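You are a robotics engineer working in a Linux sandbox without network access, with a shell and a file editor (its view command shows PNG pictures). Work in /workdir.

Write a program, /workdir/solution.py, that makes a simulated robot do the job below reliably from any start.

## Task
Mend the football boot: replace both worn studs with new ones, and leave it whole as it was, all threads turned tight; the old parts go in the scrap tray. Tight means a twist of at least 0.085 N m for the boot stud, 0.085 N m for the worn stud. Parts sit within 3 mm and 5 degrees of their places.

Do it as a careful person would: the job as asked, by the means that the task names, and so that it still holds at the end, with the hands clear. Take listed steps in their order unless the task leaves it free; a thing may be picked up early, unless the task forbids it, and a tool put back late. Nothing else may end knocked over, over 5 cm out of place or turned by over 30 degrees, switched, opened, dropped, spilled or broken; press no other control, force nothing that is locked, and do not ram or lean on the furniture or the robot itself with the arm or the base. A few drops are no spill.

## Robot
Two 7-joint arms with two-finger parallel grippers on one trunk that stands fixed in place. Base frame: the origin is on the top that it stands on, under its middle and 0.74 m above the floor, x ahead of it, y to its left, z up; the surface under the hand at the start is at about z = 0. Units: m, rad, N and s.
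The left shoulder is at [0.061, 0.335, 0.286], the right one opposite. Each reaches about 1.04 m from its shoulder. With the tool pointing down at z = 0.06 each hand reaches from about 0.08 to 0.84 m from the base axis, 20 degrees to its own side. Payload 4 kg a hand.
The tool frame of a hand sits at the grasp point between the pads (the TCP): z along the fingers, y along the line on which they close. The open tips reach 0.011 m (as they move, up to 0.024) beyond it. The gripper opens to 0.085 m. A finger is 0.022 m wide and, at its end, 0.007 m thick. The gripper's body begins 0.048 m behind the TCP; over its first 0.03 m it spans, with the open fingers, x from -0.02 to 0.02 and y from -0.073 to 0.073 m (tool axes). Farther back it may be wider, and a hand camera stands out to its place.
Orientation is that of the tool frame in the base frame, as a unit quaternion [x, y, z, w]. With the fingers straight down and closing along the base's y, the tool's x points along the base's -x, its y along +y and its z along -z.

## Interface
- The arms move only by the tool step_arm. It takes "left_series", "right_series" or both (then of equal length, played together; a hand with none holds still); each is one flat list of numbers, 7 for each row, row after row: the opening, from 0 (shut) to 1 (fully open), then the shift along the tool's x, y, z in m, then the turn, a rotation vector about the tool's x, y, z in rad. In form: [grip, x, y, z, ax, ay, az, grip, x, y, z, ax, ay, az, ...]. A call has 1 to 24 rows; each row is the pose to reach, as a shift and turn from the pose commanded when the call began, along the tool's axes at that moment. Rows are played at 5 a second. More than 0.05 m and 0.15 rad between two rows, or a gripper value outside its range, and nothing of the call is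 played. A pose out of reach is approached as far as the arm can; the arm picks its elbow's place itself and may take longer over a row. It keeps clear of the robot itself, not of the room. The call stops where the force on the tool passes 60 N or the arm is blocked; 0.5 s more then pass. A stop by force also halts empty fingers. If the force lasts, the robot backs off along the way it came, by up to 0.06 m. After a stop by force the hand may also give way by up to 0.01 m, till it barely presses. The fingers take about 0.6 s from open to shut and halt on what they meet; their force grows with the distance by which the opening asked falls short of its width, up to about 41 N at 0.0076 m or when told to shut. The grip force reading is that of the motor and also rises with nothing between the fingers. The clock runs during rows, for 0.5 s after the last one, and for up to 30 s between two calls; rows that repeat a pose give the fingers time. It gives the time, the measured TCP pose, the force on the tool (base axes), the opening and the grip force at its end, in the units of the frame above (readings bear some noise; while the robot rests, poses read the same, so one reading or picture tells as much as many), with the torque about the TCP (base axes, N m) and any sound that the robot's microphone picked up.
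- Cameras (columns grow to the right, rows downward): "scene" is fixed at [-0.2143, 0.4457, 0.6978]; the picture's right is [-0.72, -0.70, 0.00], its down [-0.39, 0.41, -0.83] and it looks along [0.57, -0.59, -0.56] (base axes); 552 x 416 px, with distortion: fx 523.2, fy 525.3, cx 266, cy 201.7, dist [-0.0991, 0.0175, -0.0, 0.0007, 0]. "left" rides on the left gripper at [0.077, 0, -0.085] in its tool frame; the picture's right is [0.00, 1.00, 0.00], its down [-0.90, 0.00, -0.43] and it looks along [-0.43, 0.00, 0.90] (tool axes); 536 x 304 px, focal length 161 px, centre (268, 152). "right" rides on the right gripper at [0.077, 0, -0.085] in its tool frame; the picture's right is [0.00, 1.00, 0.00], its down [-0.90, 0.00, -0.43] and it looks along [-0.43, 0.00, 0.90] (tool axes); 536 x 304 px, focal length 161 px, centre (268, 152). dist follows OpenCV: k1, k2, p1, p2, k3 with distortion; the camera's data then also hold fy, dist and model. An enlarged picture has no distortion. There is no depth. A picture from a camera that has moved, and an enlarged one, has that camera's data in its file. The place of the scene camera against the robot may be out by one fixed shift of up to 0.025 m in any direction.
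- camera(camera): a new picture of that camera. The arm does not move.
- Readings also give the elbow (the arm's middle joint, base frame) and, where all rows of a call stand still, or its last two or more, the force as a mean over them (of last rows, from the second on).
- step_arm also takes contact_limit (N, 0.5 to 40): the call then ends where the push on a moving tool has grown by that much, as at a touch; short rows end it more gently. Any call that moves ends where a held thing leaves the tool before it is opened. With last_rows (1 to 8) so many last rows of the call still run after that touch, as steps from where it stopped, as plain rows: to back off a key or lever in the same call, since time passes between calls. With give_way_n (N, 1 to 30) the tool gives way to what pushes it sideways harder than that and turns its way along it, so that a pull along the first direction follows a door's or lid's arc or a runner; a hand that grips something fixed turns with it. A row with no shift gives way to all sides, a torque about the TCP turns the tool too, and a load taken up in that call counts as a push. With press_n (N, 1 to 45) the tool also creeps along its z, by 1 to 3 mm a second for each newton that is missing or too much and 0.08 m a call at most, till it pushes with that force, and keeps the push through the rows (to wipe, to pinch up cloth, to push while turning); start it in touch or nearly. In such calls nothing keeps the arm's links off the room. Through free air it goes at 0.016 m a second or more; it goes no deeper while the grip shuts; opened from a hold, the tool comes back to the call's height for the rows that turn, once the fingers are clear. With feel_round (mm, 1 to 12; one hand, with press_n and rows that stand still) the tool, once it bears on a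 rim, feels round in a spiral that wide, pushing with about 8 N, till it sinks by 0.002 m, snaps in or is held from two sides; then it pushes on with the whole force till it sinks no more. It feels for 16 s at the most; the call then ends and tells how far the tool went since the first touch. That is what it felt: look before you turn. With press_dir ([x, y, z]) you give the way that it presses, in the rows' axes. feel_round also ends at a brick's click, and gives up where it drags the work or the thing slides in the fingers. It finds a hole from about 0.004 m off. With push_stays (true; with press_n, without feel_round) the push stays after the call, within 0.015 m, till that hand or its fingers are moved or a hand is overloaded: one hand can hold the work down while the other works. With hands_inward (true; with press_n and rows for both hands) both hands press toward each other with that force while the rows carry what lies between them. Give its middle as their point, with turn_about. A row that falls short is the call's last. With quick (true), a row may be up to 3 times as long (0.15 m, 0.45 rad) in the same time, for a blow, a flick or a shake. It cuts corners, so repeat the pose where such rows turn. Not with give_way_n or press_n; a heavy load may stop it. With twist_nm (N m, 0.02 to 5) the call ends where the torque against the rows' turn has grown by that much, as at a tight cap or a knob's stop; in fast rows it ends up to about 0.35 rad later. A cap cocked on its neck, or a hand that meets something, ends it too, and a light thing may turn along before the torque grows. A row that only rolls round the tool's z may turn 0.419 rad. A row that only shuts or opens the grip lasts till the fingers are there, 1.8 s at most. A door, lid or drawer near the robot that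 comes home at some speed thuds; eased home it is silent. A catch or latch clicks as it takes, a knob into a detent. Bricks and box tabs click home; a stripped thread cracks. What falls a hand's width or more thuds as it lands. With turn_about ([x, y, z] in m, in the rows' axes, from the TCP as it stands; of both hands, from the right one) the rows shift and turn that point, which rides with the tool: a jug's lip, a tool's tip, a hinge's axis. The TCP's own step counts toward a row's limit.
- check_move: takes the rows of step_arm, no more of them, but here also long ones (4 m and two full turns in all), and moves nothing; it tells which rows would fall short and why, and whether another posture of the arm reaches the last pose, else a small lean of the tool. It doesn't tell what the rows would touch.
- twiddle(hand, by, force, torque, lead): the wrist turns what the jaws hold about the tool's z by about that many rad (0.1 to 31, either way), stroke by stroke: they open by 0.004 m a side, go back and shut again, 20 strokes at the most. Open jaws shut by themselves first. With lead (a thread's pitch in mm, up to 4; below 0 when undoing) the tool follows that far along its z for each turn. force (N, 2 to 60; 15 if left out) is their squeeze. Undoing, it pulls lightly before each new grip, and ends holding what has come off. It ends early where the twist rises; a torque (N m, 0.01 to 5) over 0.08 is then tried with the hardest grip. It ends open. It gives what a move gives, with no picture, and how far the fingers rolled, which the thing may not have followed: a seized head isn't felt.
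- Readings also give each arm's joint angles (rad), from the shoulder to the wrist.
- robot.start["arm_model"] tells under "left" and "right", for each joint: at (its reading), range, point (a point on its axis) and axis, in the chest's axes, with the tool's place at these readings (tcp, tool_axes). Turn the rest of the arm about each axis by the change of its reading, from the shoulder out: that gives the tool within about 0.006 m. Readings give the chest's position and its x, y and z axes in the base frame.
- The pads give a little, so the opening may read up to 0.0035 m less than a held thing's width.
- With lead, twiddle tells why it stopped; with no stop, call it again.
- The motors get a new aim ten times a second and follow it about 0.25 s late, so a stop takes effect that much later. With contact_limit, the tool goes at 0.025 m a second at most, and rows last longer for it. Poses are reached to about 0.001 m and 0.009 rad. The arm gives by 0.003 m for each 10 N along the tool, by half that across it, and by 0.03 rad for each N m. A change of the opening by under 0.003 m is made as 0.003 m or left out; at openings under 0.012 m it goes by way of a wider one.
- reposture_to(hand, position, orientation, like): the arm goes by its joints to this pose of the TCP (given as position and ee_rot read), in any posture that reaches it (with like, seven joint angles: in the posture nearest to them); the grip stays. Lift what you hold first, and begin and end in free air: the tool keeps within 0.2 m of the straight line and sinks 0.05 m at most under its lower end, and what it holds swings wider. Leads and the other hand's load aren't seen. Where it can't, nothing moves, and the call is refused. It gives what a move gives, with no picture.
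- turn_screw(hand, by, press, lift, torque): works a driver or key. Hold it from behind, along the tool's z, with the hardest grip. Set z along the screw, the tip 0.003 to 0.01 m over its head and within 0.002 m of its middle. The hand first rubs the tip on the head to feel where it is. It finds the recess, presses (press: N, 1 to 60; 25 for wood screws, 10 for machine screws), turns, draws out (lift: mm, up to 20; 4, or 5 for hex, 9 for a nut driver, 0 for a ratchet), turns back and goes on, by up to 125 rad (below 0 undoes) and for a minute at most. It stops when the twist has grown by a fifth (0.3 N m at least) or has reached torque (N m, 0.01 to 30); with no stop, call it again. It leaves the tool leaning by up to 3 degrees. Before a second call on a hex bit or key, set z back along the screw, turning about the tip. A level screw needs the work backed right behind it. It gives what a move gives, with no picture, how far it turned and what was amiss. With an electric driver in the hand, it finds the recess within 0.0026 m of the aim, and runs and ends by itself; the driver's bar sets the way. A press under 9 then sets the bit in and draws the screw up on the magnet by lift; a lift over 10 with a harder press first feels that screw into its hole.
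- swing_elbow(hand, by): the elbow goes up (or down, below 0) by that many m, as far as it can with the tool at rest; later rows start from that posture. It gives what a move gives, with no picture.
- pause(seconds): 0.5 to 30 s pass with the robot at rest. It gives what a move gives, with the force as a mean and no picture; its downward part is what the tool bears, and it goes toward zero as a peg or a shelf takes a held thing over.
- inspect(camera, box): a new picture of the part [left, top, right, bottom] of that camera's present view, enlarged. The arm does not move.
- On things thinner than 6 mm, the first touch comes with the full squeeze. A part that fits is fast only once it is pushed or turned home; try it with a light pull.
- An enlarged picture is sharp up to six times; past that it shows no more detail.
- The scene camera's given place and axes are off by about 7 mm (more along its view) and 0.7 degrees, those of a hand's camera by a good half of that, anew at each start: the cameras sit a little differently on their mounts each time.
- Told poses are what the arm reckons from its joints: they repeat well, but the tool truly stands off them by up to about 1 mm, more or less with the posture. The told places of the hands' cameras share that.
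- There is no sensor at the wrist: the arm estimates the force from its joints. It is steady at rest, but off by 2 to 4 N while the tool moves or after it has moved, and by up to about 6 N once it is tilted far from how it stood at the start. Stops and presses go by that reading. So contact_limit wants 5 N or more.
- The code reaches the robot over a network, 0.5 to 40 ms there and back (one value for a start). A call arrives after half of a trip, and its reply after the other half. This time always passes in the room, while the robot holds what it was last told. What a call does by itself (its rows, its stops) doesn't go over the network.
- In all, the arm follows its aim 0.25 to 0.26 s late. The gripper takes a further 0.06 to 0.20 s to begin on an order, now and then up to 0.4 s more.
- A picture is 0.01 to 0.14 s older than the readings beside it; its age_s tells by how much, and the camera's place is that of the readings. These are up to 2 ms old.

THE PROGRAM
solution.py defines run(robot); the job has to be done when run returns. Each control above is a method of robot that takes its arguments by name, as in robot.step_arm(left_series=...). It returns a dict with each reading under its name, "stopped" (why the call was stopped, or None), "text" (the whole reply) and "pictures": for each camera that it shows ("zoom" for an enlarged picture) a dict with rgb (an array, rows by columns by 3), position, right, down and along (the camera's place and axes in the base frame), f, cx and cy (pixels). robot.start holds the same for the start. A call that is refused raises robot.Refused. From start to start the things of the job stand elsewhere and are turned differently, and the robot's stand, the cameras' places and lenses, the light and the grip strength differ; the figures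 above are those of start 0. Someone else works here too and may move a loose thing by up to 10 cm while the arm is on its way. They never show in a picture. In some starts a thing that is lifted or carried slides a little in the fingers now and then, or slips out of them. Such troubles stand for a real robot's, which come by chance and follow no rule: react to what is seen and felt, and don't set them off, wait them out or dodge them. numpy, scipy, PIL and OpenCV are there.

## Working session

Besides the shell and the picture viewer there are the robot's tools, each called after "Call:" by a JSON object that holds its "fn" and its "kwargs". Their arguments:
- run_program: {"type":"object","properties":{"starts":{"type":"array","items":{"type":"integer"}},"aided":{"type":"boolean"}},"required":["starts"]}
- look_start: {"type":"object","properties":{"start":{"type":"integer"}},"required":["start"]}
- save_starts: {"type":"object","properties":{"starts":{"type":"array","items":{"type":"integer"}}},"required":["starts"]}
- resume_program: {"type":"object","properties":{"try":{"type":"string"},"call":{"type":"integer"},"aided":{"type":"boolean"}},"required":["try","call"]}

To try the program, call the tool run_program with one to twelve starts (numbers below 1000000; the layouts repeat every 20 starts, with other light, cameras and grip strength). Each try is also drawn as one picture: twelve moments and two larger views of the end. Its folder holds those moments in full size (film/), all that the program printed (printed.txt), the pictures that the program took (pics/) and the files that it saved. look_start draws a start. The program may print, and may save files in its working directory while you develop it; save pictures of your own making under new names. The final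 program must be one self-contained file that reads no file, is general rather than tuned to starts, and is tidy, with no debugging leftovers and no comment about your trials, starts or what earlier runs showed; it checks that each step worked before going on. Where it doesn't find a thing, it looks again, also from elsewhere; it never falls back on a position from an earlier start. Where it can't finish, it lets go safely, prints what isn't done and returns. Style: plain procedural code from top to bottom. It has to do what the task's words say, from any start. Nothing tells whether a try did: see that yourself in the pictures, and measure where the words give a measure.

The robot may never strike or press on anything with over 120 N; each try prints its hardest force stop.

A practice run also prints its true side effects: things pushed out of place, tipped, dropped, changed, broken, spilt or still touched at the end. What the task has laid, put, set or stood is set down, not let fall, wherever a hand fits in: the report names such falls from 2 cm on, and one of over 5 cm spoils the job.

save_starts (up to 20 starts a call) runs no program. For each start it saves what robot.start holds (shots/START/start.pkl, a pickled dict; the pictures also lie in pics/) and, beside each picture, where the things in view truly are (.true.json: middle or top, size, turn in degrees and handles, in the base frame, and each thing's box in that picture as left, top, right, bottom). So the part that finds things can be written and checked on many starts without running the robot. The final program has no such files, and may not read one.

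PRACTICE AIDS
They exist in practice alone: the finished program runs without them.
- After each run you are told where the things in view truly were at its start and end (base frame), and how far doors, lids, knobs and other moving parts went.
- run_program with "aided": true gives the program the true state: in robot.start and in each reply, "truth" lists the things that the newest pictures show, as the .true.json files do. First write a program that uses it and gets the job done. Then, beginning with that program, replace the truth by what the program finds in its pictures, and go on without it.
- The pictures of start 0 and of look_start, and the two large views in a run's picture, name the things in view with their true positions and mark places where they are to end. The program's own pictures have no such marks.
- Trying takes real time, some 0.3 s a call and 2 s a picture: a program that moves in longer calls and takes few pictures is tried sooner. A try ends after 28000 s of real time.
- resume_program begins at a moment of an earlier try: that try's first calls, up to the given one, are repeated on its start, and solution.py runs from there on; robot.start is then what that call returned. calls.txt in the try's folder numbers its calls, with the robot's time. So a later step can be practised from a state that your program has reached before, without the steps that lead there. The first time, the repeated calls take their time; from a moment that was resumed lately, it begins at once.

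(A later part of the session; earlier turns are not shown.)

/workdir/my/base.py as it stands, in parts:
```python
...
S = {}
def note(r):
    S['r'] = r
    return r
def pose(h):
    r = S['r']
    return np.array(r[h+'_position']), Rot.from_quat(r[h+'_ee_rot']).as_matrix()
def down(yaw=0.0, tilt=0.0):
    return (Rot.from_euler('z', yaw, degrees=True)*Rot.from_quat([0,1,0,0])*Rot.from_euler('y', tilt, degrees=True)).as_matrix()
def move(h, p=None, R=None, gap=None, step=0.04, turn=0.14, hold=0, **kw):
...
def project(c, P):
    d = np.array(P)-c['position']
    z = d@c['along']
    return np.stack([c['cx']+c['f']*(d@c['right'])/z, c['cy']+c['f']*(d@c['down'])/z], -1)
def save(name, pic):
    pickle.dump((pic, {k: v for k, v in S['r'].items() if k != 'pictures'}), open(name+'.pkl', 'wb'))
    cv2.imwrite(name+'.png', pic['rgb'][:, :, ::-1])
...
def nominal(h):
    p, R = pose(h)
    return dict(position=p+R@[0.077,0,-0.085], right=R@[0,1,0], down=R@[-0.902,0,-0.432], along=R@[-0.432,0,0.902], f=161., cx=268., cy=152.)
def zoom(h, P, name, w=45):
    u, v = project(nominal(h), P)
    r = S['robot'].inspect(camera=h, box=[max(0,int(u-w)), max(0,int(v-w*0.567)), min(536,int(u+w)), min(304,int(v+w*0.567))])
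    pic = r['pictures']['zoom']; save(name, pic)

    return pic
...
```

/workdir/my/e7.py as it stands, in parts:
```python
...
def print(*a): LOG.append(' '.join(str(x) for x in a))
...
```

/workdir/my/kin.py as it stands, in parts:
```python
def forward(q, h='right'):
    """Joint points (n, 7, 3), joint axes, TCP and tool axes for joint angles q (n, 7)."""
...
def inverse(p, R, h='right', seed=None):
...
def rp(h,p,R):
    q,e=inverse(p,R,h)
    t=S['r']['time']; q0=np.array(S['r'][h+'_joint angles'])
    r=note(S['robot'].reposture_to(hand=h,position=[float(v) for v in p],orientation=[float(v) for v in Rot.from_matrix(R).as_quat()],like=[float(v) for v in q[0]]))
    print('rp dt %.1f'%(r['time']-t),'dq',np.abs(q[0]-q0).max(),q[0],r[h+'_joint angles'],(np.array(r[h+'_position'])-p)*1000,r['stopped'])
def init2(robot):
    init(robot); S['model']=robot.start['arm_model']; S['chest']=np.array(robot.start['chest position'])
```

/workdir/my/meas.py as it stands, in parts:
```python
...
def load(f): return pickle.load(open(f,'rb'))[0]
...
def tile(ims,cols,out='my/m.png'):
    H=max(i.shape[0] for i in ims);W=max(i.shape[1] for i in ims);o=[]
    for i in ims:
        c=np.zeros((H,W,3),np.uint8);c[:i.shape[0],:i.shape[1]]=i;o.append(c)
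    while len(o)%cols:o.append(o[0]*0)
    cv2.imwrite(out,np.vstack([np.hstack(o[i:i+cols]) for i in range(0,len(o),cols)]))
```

```bash
cd /workdir; cat my/mont.py my/meas.py my/plan.py; python -c "
import pickle;d=pickle.load(open('shots/0/start.pkl','rb'));print(d['arm_model']);print(d.keys())"; cat shots/0/pics/*scene*.true.json | head -80; cat runs/010_start20/log.txt 2>/dev/null | head; ls runs/009_start22
```

```text
import sys,cv2,numpy as np
out,cols,sc=sys.argv[1],int(sys.argv[2]),float(sys.argv[3])
ims=[cv2.imread(f) for f in sys.argv[4:]]
H=max(i.shape[0] for i in ims);W=max(i.shape[1] for i in ims)
o=[]
for f,i in zip(sys.argv[4:],ims):
    c=np.zeros((H,W,3),np.uint8);c[:i.shape[0],:i.shape[1]]=i
    c=cv2.resize(c,None,fx=sc,fy=sc,interpolation=cv2.INTER_CUBIC if sc>1 else cv2.INTER_AREA)
    cv2.putText(c,f.split('/')[-1][:-4],(3,14),0,0.5,(0,255,255),1);o.append(c)
while len(o)%cols:o.append(o[0]*0)
cv2.imwrite(out,np.vstack([np.hstack(o[i:i+cols]) for i in range(0,len(o),cols)]))
exec(open('/workdir/my/base.py').read())
def load(f): return pickle.load(open(f,'rb'))[0]
def ortho(pic,o,u,v,ur,vr,res=0.0005,grid=0.02,gain=1.0):
    a=np.arange(ur[0],ur[1],res);b=np.arange(vr[1],vr[0],-res)
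    P=np.array(o)+a[None,:,None]*np.array(u)+b[:,None,None]*np.array(v)
    uv=project(pic,P).astype(np.float32)
    im=cv2.remap(pic['rgb'],uv[...,0]-.5,uv[...,1]-.5,cv2.INTER_CUBIC)[:,:,::-1]
    im=(255*(im/255.)**gain).astype(np.uint8).copy()
    g=im.copy()
    for x in np.arange(np.ceil(ur[0]/grid)*grid,ur[1],grid):
        k=int((x-ur[0])/res);cv2.line(g,(k,0),(k,len(b)),(0,255,255),1);cv2.putText(im,'%d'%round(x*1000),(k+1,10),0,.33,(0,0,255),1)
    for y in np.arange(np.ceil(vr[0]/grid)*grid,vr[1],grid):
        k=int((vr[1]-y)/res);cv2.line(g,(0,k),(len(a),k),(0,255,255),1);cv2.putText(im,'%d'%round(y*1000),(1,k-1),0,.33,(0,0,255),1)
    return cv2.addWeighted(im,.7,g,.3,0)
def tile(ims,cols,out='my/m.png'):
    H=max(i.shape[0] for i in ims);W=max(i.shape[1] for i in ims);o=[]
    for i in ims:
        c=np.zeros((H,W,3),np.uint8);c[:i.shape[0],:i.shape[1]]=i;o.append(c)
    while len(o)%cols:o.append(o[0]*0)
    cv2.imwrite(out,np.vstack([np.hstack(o[i:i+cols]) for i in range(0,len(o),cols)]))
import json,pickle,cv2,numpy as np
S=900
def px(x,y): return (int(300-(y+0.05)*S*0.75),int(400-x*S*0.75))
ims=[]
for s in range(20):
    seen={}
    for c in ['scene','left','right']:
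        for t in json.load(open(f'shots/{s}/pics/000_{c}.true.json'))['things']:
            if 'centre' in t: seen[(t['name'],tuple(t['centre']))]=t
    im=np.full((420,600,3),255,np.uint8)
    for k,t in seen.items():
        c=np.array(t['centre'][:2]);a=np.radians(t['yaw']);u=np.array([np.cos(a),np.sin(a)]);v=np.array([-u[1],u[0]])
        sx,sy=t['size'][:2]
        if t['name']=='stud holder': sx,sy=sx,sy
        col={'boot stud':(255,0,0),'worn stud':(0,80,160),'scrap tray':(0,0,255),'stud holder':(0,180,220)}.get(t['name'],(100,100,100))
        P=[px(*(c+u*i*sx/2+v*j*sy/2)) for i,j in[(1,1),(1,-1),(-1,-1),(-1,1)]]
        cv2.polylines(im,[np.array(P)],True,col,2 if t['centre'][2]<0.01 else 1)
        if t['name']=='worn stud' and t['centre'][2]>0.1:
            pass
    w=sorted([t['centre'] for t in seen.values() if t['name']=='worn stud'])
    o=np.array(w[0][:2])+[0.02,-0.104]
    cv2.ellipse(im,px(o[0],o[1]-0.003),(int(0.135*S*.75),int(0.047*S*.75)),0,0,360,(0,0,0),1)
    cv2.circle(im,px(0,0),int(0.05*S*.75),(0,0,0),2)
    for y in(-.33,.33):cv2.circle(im,px(0.06,y),int(0.047*S*.75),(0,0,0),2)
    cv2.putText(im,str(s),(5,20),0,0.7,(0,0,0),2)
    ims.append(cv2.resize(im,None,fx=.75,fy=.75,interpolation=cv2.INTER_AREA))
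cv2.imwrite('my/plan.png',np.vstack([np.hstack(ims[i*4:i*4+4]) for i in range(5)]))
{'left': {'at': [0.2412, 0.12008, -0.41068, 1.51861, 0.048, 1.51303, 2.49093], 'range': [[-3.05433, 3.05433], [-2.19911, 2.19911], [-3.05433, 3.05433], [0.03491, 2.53073], [-3.05433, 3.05433], [-2.04204, 2.04204], [-3.05433, 3.05433]], 'point': [[0.06, 0.33, -0.1283], [0.0613, 0.3352, 0.0], [0.0873, 0.3354, 0.2089], [0.1079, 0.3243, 0.4181], [0.2694, 0.193, 0.4063], [0.3534, 0.1287, 0.4002], [0.3533, 0.1286, 0.2327]], 'axis': [[0.0, 0.0, -1.0], [0.2388, 0.9711, 0.0], [0.1163, -0.0286, 0.9928], [0.6038, 0.7957, -0.0478], [0.7936, -0.6057, -0.0579], [0.6067, 0.7949, 0.0002], [0.0, 0.0002, -1.0]], 'slides': [False, False, False, False, False, False, False], 'tcp': [0.3533, 0.1286, 0.0907], 'tool_axes': [[-1.0, 0.0013, 0.0], [0.0013, 1.0, 0.0002], [0.0, 0.0002, -1.0]]}, 'right': {'at': [-0.49882, 0.29479, -1.11893, 1.48894, 0.26407, 1.52018, 2.52235], 'range': [[-3.05433, 3.05433], [-2.19911, 2.19911], [-3.05433, 3.05433], [0.03491, 2.53073], [-3.05433, 3.05433], [-2.04204, 2.04204], [-3.05433, 3.05433]], 'point': [[0.06, -0.33, -0.1283], [0.0574, -0.3347, 0.0], [0.108, -0.3696, 0.2013], [0.1582, -0.3937, 0.4043], [0.3247, -0.2684, 0.3959], [0.411, -0.2072, 0.3908], [0.4112, -0.2067, 0.2234]], 'axis': [[0.0, 0.0, 1.0], [0.4784, 0.8781, 0.0], [-0.2551, 0.139, -0.9569], [-0.547, 0.7953, 0.2614], [-0.8155, -0.5768, 0.0482], [-0.5774, 0.8164, 0.0006], [-0.0016, -0.0019, 1.0]], 'slides': [False, False, False, False, False, False, False], 'tcp': [0.4114, -0.2065, 0.0813], 'tool_axes': [[-1.0, 0.0037, -0.0016], [0.0037, 1.0, 0.0019], [0.0016, 0.0019, -1.0]]}}
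dict_keys(['stopped', 'text', 'time', 'left_position', 'left_ee_rot', 'left_force', 'left_torque', 'left_finger_gap', 'left_gripper_force', 'left_joint angles', 'left_elbow', 'right_position', 'right_ee_rot', 'right_force', 'right_torque', 'right_finger_gap', 'right_gripper_force', 'right_joint angles', 'right_elbow', 'chest position', 'chest axes', 'pictures', 'arm_model'])
{"time_s": 0.0, "things": [{"name": "boot stud", "centre": [0.409, -0.151, 0.008], "size": [0.018, 0.016, 0.022], "yaw": 122.0, "tilt": 90, "foot_top_z": [0.0, 0.016]}, {"name": "boot stud", "centre": [0.321, 0.104, 0.13], "size": [0.018, 0.016, 0.022], "yaw": 180.0, "tilt": 0, "foot_top_z": [0.119, 0.141], "box": [180, 274, 191, 288]}, {"name": "boot stud", "centre": [0.274, -0.028, 0.13], "size": [0.018, 0.016, 0.022], "yaw": 180.0, "tilt": 0, "foot_top_z": [0.119, 0.141], "box": [259, 248, 270, 261]}, {"name": "boot stud", "centre": [0.33, -0.142, 0.008], "size": [0.018, 0.016, 0.022], "yaw": -92.0, "tilt": 90, "foot_top_z": [0.0, 0.016], "box": [283, 260, 290, 266]}, {"name": "boot stud", "centre": [0.273, -0.081, 0.13], "size": [0.018, 0.016, 0.022], "yaw": 180.0, "tilt": 0, "foot_top_z": [0.119, 0.141], "box": [280, 234, 291, 247]}, {"name": "boot stud", "centre": [0.331, -0.081, 0.13], "size": [0.018, 0.016, 0.022], "yaw": 180.0, "tilt": 0, "foot_top_z": [0.119, 0.141], "box": [256, 220, 266, 233]}, {"name": "worn stud", "centre": [0.283, 0.104, 0.127], "size": [0.018, 0.016, 0.017], "yaw": 180.0, "tilt": 0, "foot_top_z": [0.119, 0.136], "box": [195, 287, 207, 299]}, {"name": "worn stud", "centre": [0.335, -0.028, 0.127], "size": [0.018, 0.016, 0.017], "yaw": 180.0, "tilt": 0, "foot_top_z": [0.119, 0.136], "box": [234, 234, 244, 245]}, {"name": "scrap tin", "top": [0.303, 0.198, 0.004], "size":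 [0.124, 0.094], "yaw": -6.0}, {"name": "stud chart", "centre": [0.554, -0.131, 0.133], "size": [0.42, 0.193, 0.265], "yaw": -88.0, "tilt": 0, "foot_top_z": [0.0, 0.265], "box": [117, 77, 298, 291]}, {"name": "stud holder", "centre": [0.285, -0.215, 0.011], "size": [0.06, 0.12, 0.022], "yaw": -90.0, "tilt": 0, "foot_top_z": [0.0, 0.022], "box": [296, 230, 357, 277]}, {"name": "scrap tray", "centre": [0.303, 0.198, 0.014], "size": [0.13, 0.1, 0.028], "yaw": -6.0, "tilt": 0, "foot_top_z": [0.0, 0.028], "box": [120, 325, 200, 378]}]}calls.txt
film
film.png
log.txt
pics
printed.txt
s0_0.pkl
s0_0.png
s0_1.pkl
s0_1.png
s0_2.pkl
s0_2.png
s0_3.pkl
s0_3.png
s0_4.pkl
s0_4.png
s1_0.pkl
s1_0.png
s1_1.pkl
s1_1.png
s1_3.pkl
s1_3.png
s1_4.pkl
s1_4.png
solution.py
studs.pk
v0_0.pkl
v0_0.png
v0_1.pkl
v0_1.png
v0_2.pkl
v0_2.png
v1_0.pkl
v1_0.png
v1_1.pkl
v1_1.png
v1_2.pkl
v1_2.png
v2_0.pkl
v2_0.png
v2_1.pkl
v2_1.png
v2_2.pkl
v2_2.png
v3_0.pkl
v3_0.png
v3_1.pkl
v3_1.png
v3_2.pkl
v3_2.png
v4_0.pkl
v4_0.png
v4_1.pkl
v4_1.png
v4_2.pkl
v4_2.png
```

View /workdir/my/plan.png

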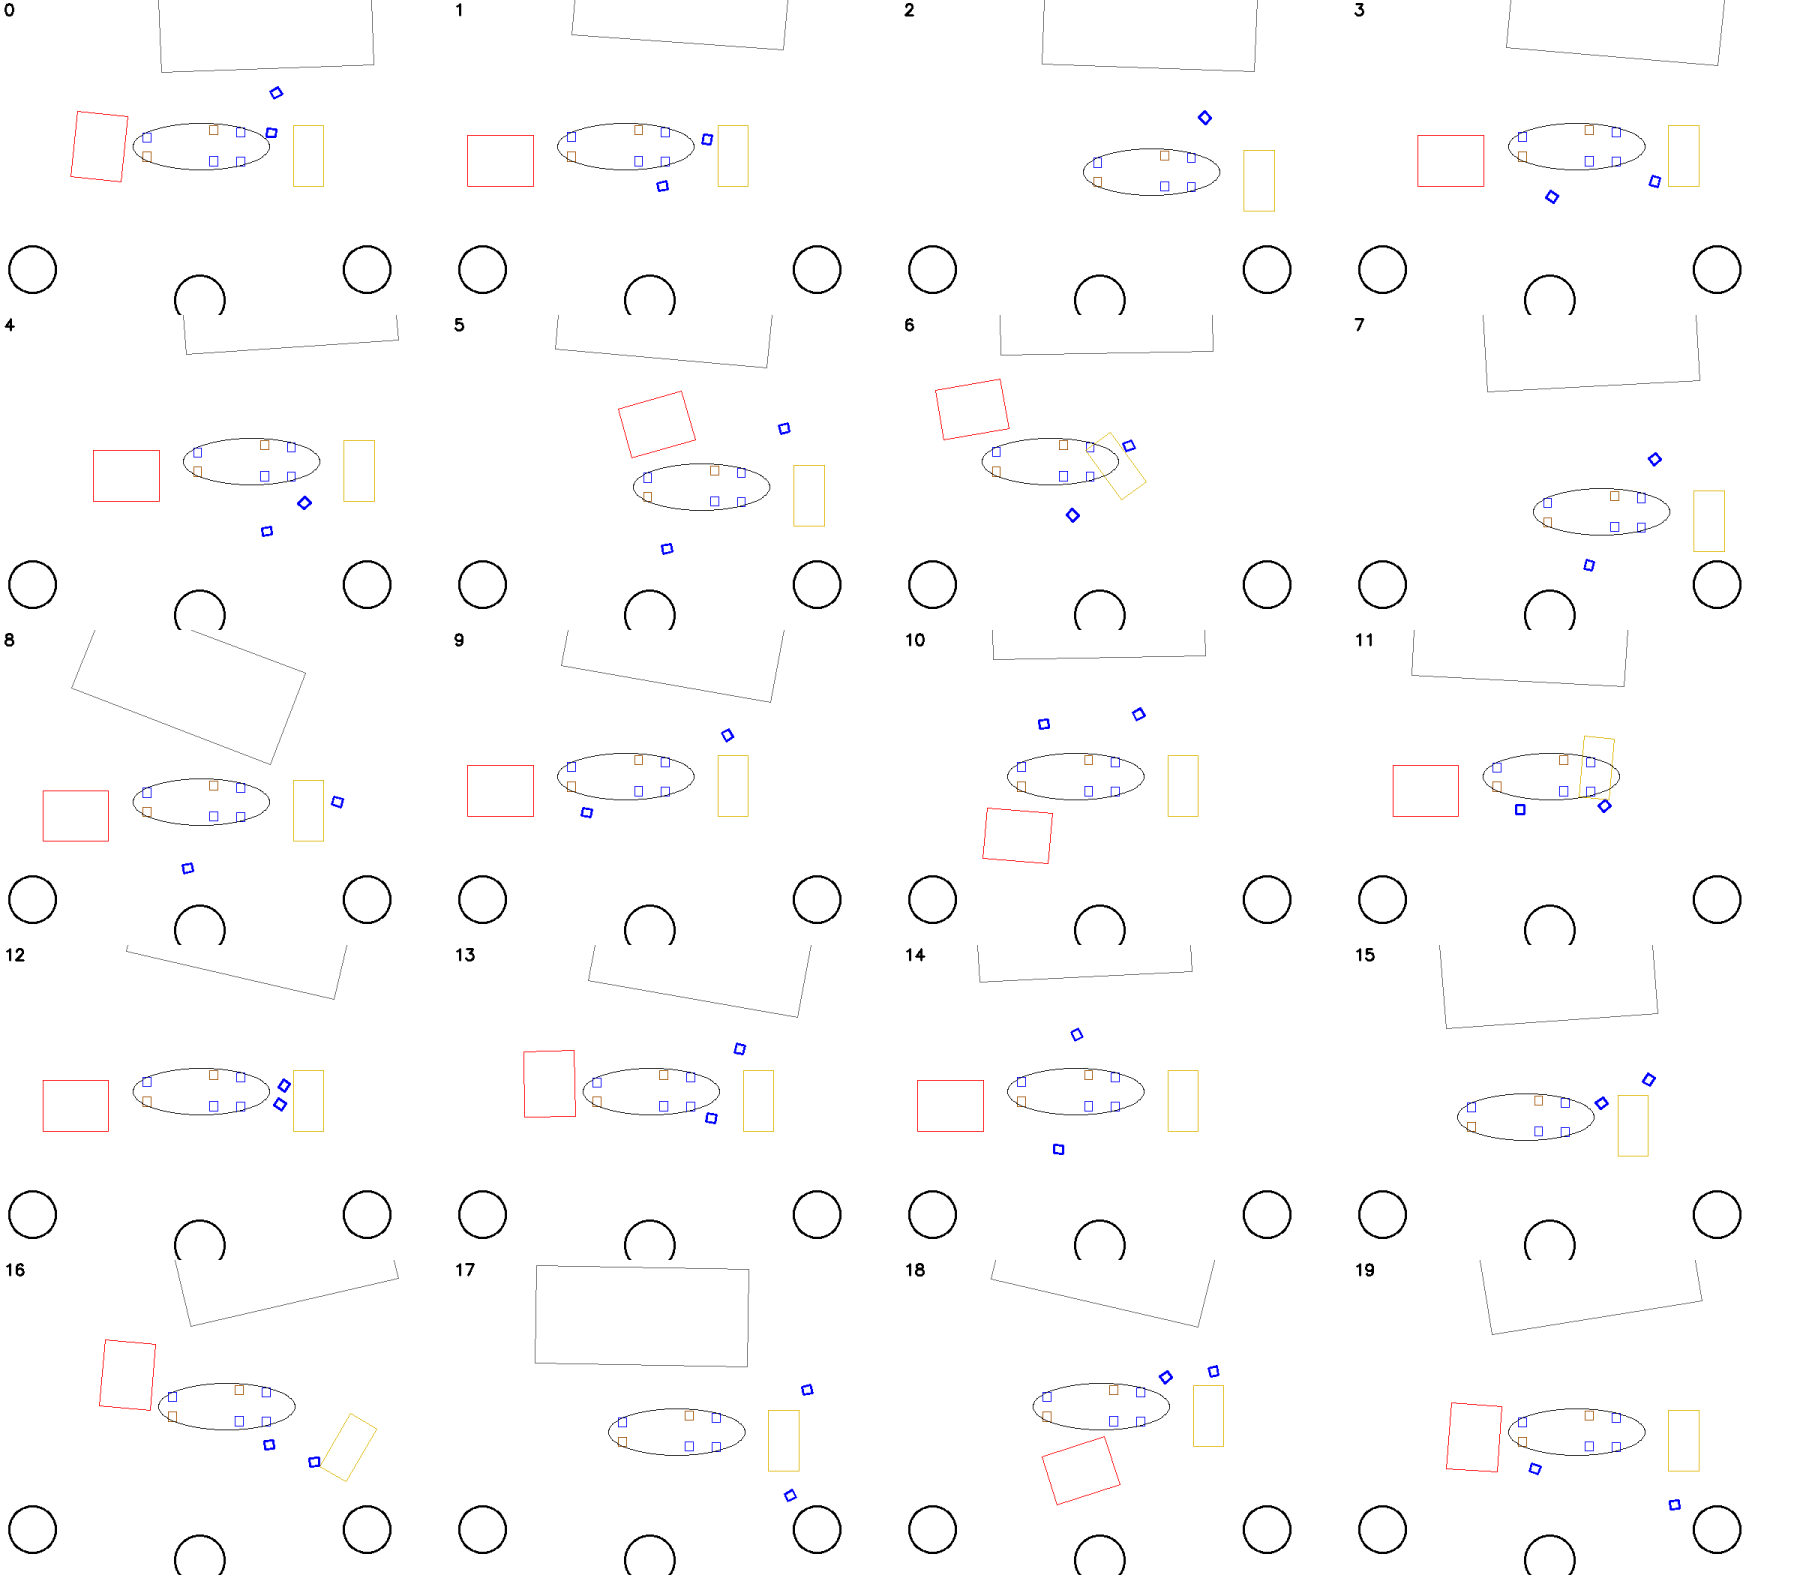

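```bash
cd /workdir; cat > my/t1.py <<'E'
exec(open('my/base.py').read()); exec(open('my/kin.py').read())
d=pickle.load(open('shots/0/start.pkl','rb'));S['model']=d['arm_model'];S['chest']=np.array(d['chest position'])
for p,yaw,tilt in [((0.24,-0.14,0.34),0,-5),((0.22,0.10,0.34),-50,-15),((0.35,0.10,0.34),-130,-20),((0.35,0.10,0.34),-130,-10),((0.35,0.10,0.34),-130,-0),((0.33,0.10,0.34),-120,10),((0.38,-0.08,0.34),-180,-10),((0.28,-0.27,0.34),-260,0)]:
    q,e=inverse(np.array(p),down(yaw,tilt)); print(p,yaw,tilt,q[0],e)
E
python my/t1.py; python my/mont.py my/m.png 3 1 runs/009_start22/v*.png
```

```text
(0.24, -0.14, 0.34) 0 -5 [ 0.8874 -0.1569  0.      1.8976  0.0694  1.3462  2.2406] [0.]
(0.22, 0.1, 0.34) -50 -15 [1.3506 0.4678 0.     1.1744 0.2079 1.6588 0.9201] [0.]
(0.35, 0.1, 0.34) -130 -20 [ 0.9575  0.8542  0.      0.4965 -0.0344  2.1385 -0.0981] [0.]
(0.35, 0.1, 0.34) -130 -10 [ 0.9652  0.663   0.      0.8207 -0.0167  1.8316 -0.0954] [0.]
(0.35, 0.1, 0.34) -130 0 [ 0.9748  0.5071  0.      1.077  -0.      1.5575 -0.1021] [0.]
(0.33, 0.1, 0.34) -120 10 [ 1.0027  0.344   0.      1.3454 -0.0081  1.2778  0.0462] [0.]
(0.38, -0.08, 0.34) -180 -10 [ 0.5867  0.3333  0.      1.3609 -0.0963  1.5931 -0.5817] [0.]
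(0.28, -0.27, 0.34) -260 0 [ 0.261  -0.1974  0.      1.9247 -0.      1.4143 -1.6572] [0.]
```

View /workdir/my/m.png

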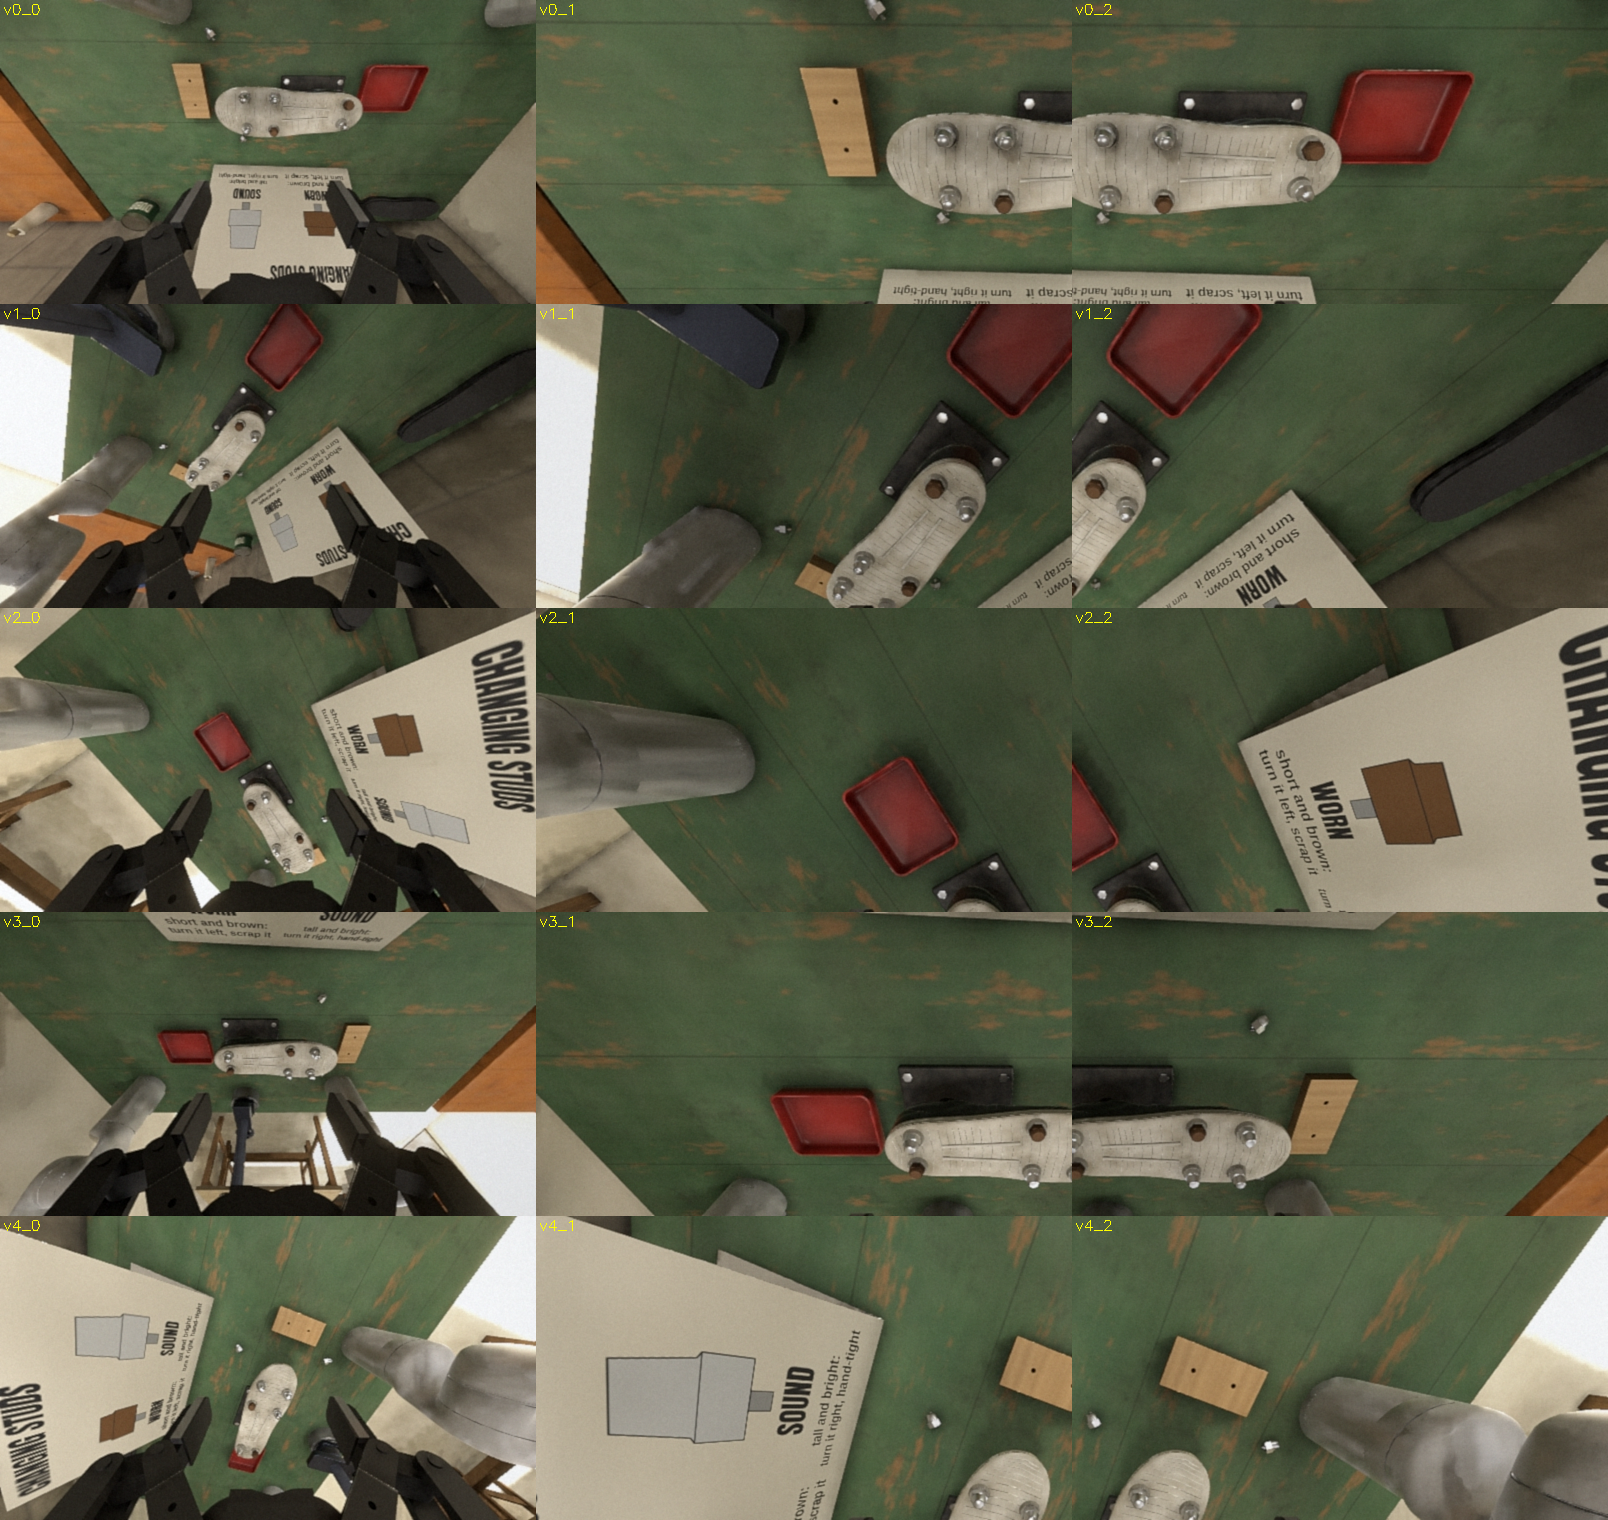

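```bash
cd /workdir; cat > my/t2.py <<'E'
exec(open('my/meas.py').read())
import glob
ims=[]
for f in sorted(glob.glob('data/*/s?_?.pkl'))[:72]:
    p=load(f); im=p['rgb'][152-60:152+60,268-60:268+60,::-1]
    im=cv2.resize(im,None,fx=1.4,fy=1.4,interpolation=cv2.INTER_CUBIC); cv2.putText(im,f[5:-4],(2,10),0,.4,(0,255,255),1); ims.append(im)
tile(ims,10)
E
python my/t2.py
```

```text
(no output)
```

View /workdir/my/m.png

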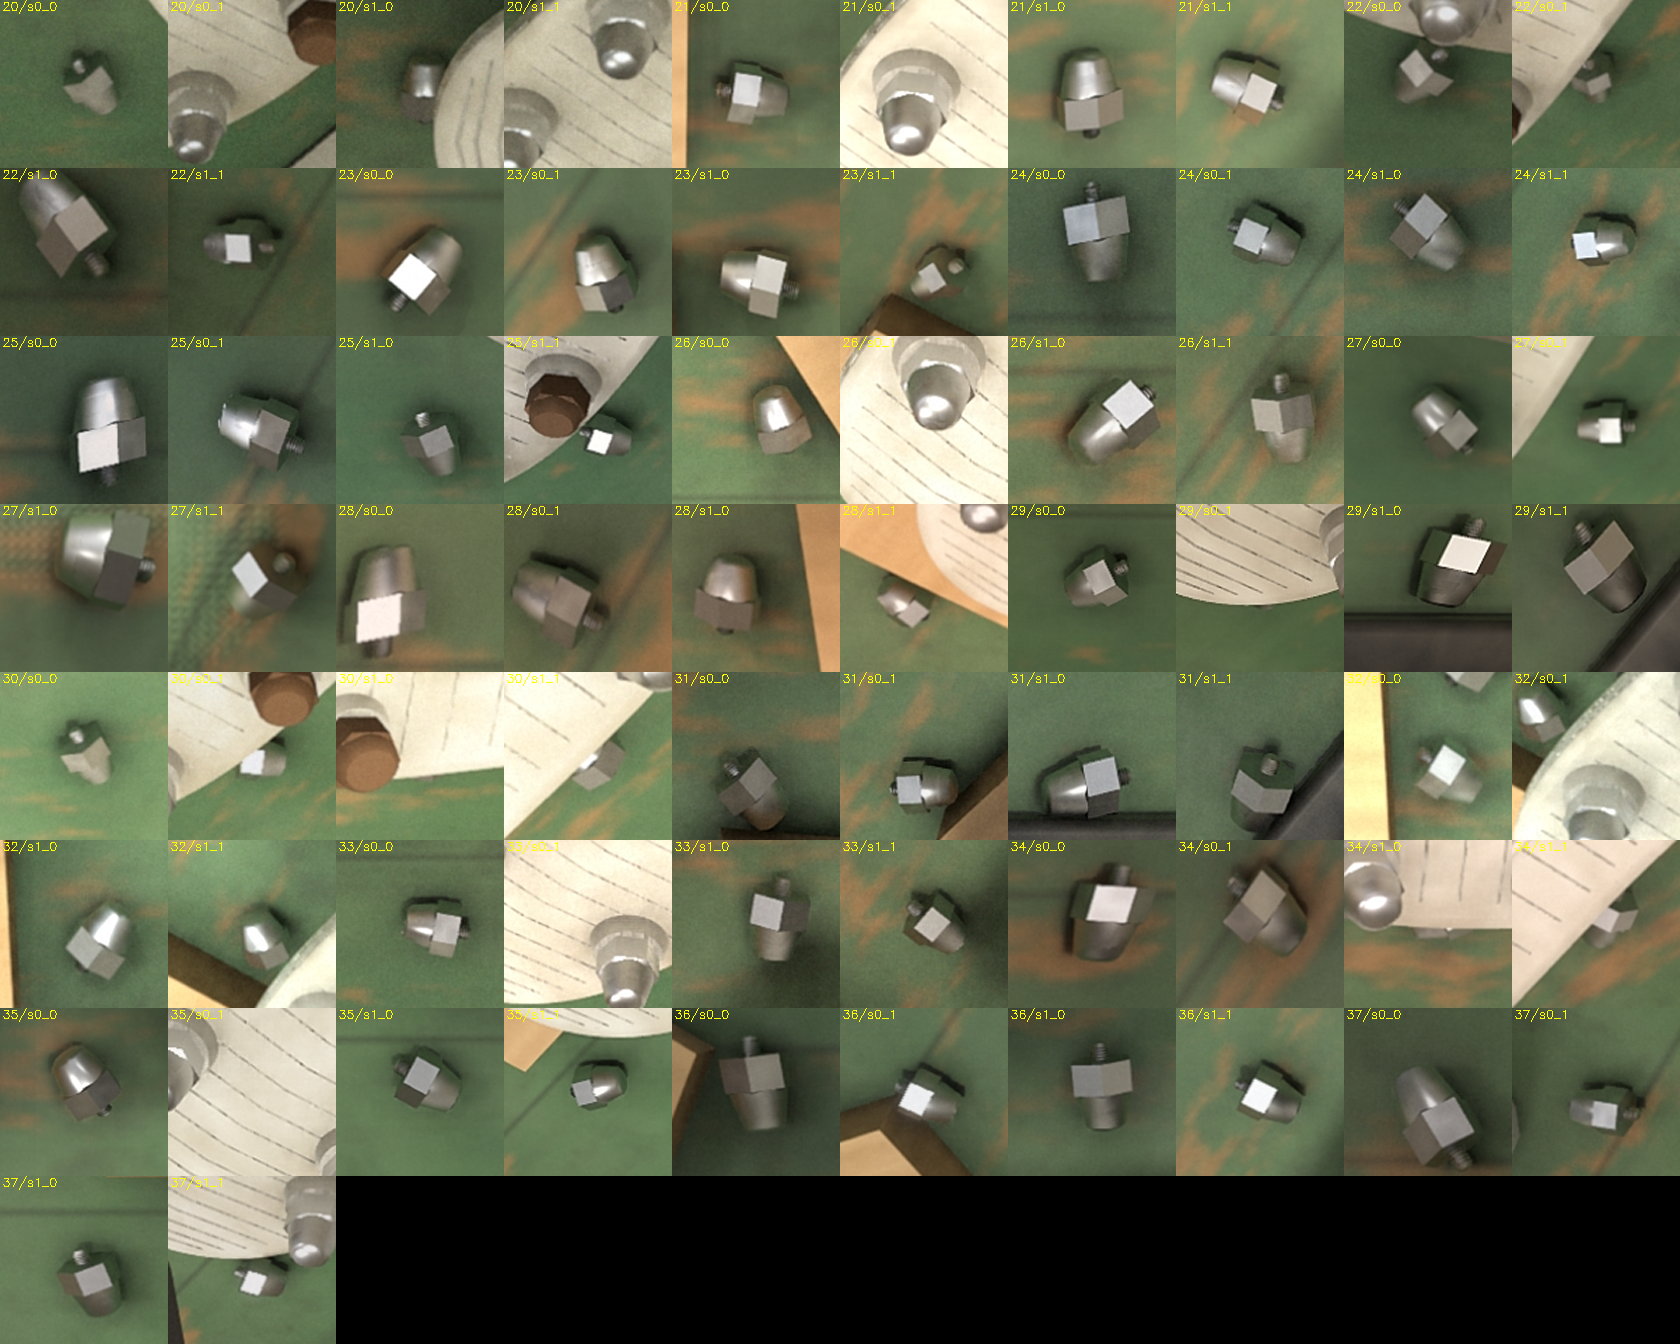

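```bash
cd /workdir; cat > my/t1.py <<'E'
exec(open('my/base.py').read()); exec(open('my/kin.py').read())
d=pickle.load(open('shots/0/start.pkl','rb'));S['model']=d['arm_model'];S['chest']=np.array(d['chest position'])
for p,yaw,tilt in [((0.23,-0.08,0.34),0,-5),((0.25,0.10,0.34),-80,-8),((0.37,-0.06,0.34),-180,-10),((0.28,-0.27,0.34),-260,-5)]:
    q,e=inverse(np.array(p),down(yaw,tilt)); print(p,yaw,tilt,q[0],e)
import json
for s in range(20):
    seen={}
    for c in ['scene','left','right']:
        for t in json.load(open(f'shots/{s}/pics/000_{c}.true.json'))['things']:
            if 'centre' in t and t['centre'][2]>0.1 and 'stud' in t['name'] and 'chart' not in t['name']: seen[tuple(t['centre'])]=(t['yaw'],t['tilt'],t['foot_top_z'][0])
    d=pickle.load(open(f'shots/{s}/start.pkl','rb'))
    print(s,set(seen.values()),d['right_position'],d['left_position'])
E
python my/t1.py
cat > my/e7.py <<'E'
LOG=[]
def print(*a): LOG.append(' '.join(str(x) for x in a))
def run(robot):
    init2(robot)
    things={}
    def seen(r):
        for t in r['truth']:
            if 'centre' in t: things[(t['name'],tuple(np.round(t['centre'],2)))]=t
    seen(robot.start)
    q=[0,-0.2,0,0.9,0,0.9,robot.start['left_joint angles'][6]]
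    _,_,p,R=forward(q,'left')
    r=note(robot.reposture_to(hand='left',position=p[0].tolist(),orientation=Rot.from_matrix(R[0]).as_quat().tolist(),like=q))
    move('right',pose('right')[0]*[1,1,0]+[0,0,0.38])
    for i,(p,yaw,tilt) in enumerate([((0.23,-0.08,0.34),0,-5),((0.25,0.10,0.34),-80,-8),((0.37,-0.06,0.34),-180,-10),((0.28,-0.27,0.34),-260,-5)]):
        rp('right',np.array(p),down(yaw,tilt))
        r=robot.camera(camera='right'); seen(r); save('v%d_0'%i,r['pictures']['right'])
        u,v=project(nominal('right'),[0.25,[-0.03,0.05,-0.03,-0.13][i],0]); u=int(np.clip(u,140,396)); v=int(np.clip(v,80,130)); box=[u-140,v-80,u+140,v+80]
        r=robot.inspect(camera='right',box=box); save('v%d_1'%i,r['pictures']['zoom'])
        for k,c in enumerate([t['centre'] for t in things.values() if t['name']=='boot stud' and t['centre'][2]<0.05]):
            u,v=project(nominal('right'),c)
            if 10<u<526 and 8<v<230: zoom('right',c,'s%d_%d'%(k,i),44)
    pickle.dump(list(things.values()),open('things.pk','wb'))
    open('log.txt','w').write('\n'.join(LOG))
E
cat my/base.py my/kin.py my/e7.py > solution.py
```

```text
(0.23, -0.08, 0.34) 0 -5 [ 1.0465 -0.0496  0.      1.8053  0.0775  1.3428  2.0792] [0.]
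(0.25, 0.1, 0.34) -80 -8 [1.1993 0.475  0.     1.1388 0.0725 1.6471 0.5473] [0.]
(0.37, -0.06, 0.34) -180 -10 [ 0.6357  0.3414  0.      1.3492 -0.1033  1.5918 -0.6305] [0.]
(0.28, -0.27, 0.34) -260 -5 [ 0.1425 -0.1991  0.      1.9299 -0.0883  1.4143 -1.5248] [0.]
0 {(180.0, 0, 0.119)} [0.4113, -0.2066, 0.3671] [0.3532, 0.1286, 0.3763]
1 {(180.0, 0, 0.119)} [0.3656, -0.0891, 0.3667] [0.4048, 0.2178, 0.3491]
2 {(180.0, 0, 0.119)} [0.3714, -0.2722, 0.3914] [0.4598, -0.005, 0.4101]
3 {(180.0, 0, 0.119)} [0.428, -0.1671, 0.3695] [0.3587, 0.1143, 0.4153]
4 {(180.0, 0, 0.119)} [0.3164, -0.2032, 0.4125] [0.4592, 0.0312, 0.3947]
5 {(180.0, 0, 0.119)} [0.4535, -0.405, 0.337] [0.5401, 0.0619, 0.3423]
6 {(180.0, 0, 0.119)} [0.4556, -0.062, 0.3747] [0.512, 0.4736, 0.3326]
7 {(180.0, 0, 0.119)} [0.3821, -0.3864, 0.3228] [0.459, 0.0259, 0.3645]
8 {(180.0, 0, 0.119)} [0.3601, -0.1088, 0.3908] [0.3106, 0.2118, 0.4177]
9 {(180.0, 0, 0.119)} [0.3721, -0.0561, 0.409] [0.4679, 0.275, 0.3335]
10 {(180.0, 0, 0.119)} [0.4414, -0.1273, 0.3298] [0.3945, 0.2371, 0.3261]
11 {(180.0, 0, 0.119)} [0.4154, -0.1972, 0.3184] [0.4113, 0.2054, 0.3286]
12 {(180.0, 0, 0.119)} [0.3509, -0.1357, 0.4081] [0.3441, 0.1522, 0.4236]
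13 {(180.0, 0, 0.119)} [0.4204, -0.1864, 0.3236] [0.4198, 0.1864, 0.3171]
14 {(180.0, 0, 0.119)} [0.4545, -0.0711, 0.3869] [0.433, 0.4155, 0.3268]
15 {(180.0, 0, 0.119)} [0.4523, -0.0836, 0.3199] [0.4206, 0.1873, 0.3693]
16 {(180.0, 0, 0.119)} [0.3611, -0.2856, 0.3856] [0.3645, 0.0949, 0.3665]
17 {(180.0, 0, 0.119)} [0.4125, -0.3549, 0.3329] [0.4585, 0.0392, 0.4103]
18 {(180.0, 0, 0.119)} [0.4264, -0.1716, 0.3397] [0.36, 0.1092, 0.3554]
19 {(180.0, 0, 0.119)} [0.332, -0.1769, 0.4082] [0.3643, 0.0948, 0.3405]
```

Call:
{"fn": "run_program", "kwargs": {"starts": [20], "aided": true}}

```text
start 20: the program ran to its end; ended at 19 s after 22 calls; force stops 0; side effects: none; picture: runs/012_start20/film.png
truly, at the start (base frame, m): boot stud middle [0.409, -0.151, 0.008], turned 122.0 degrees; boot stud middle [0.322, 0.104, 0.13], turned 180.0 degrees; boot stud middle [0.274, -0.028, 0.13], turned 180.0 degrees; boot stud middle [0.33, -0.142, 0.008], turned -92.0 degrees; boot stud middle [0.273, -0.081, 0.13], turned 180.0 degrees; boot stud middle [0.331, -0.081, 0.13], turned 180.0 degrees; worn stud middle [0.283, 0.104, 0.127], turned 180.0 degrees; worn stud middle [0.335, -0.028, 0.127], turned 180.0 degrees; scrap tin top [0.303, 0.198, 0.004], turned -6.0 degrees; scrap tray middle [0.303, 0.198, 0.014], turned -6.0 degrees; stud chart middle [0.554, -0.131, 0.133], turned -88.0 degrees; stud holder middle [0.285, -0.215, 0.011], turned -90.0 degrees
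truly, at the end (base frame, m): boot stud middle [0.409, -0.151, 0.008], turned 122.0 degrees; boot stud middle [0.322, 0.104, 0.13], turned 180.0 degrees; boot stud middle [0.274, -0.028, 0.13], turned 180.0 degrees; boot stud middle [0.33, -0.142, 0.008], turned -92.0 degrees; boot stud middle [0.273, -0.081, 0.13], turned 180.0 degrees; boot stud middle [0.331, -0.081, 0.13], turned 180.0 degrees; worn stud middle [0.283, 0.104, 0.127], turned 180.0 degrees; worn stud middle [0.335, -0.028, 0.127], turned 180.0 degrees; scrap tin top [0.303, 0.198, 0.004], turned -6.0 degrees; stud holder middle [0.285, -0.215, 0.011], turned -90.0 degrees; stud chart middle [0.554, -0.131, 0.133], turned -88.0 degrees
```

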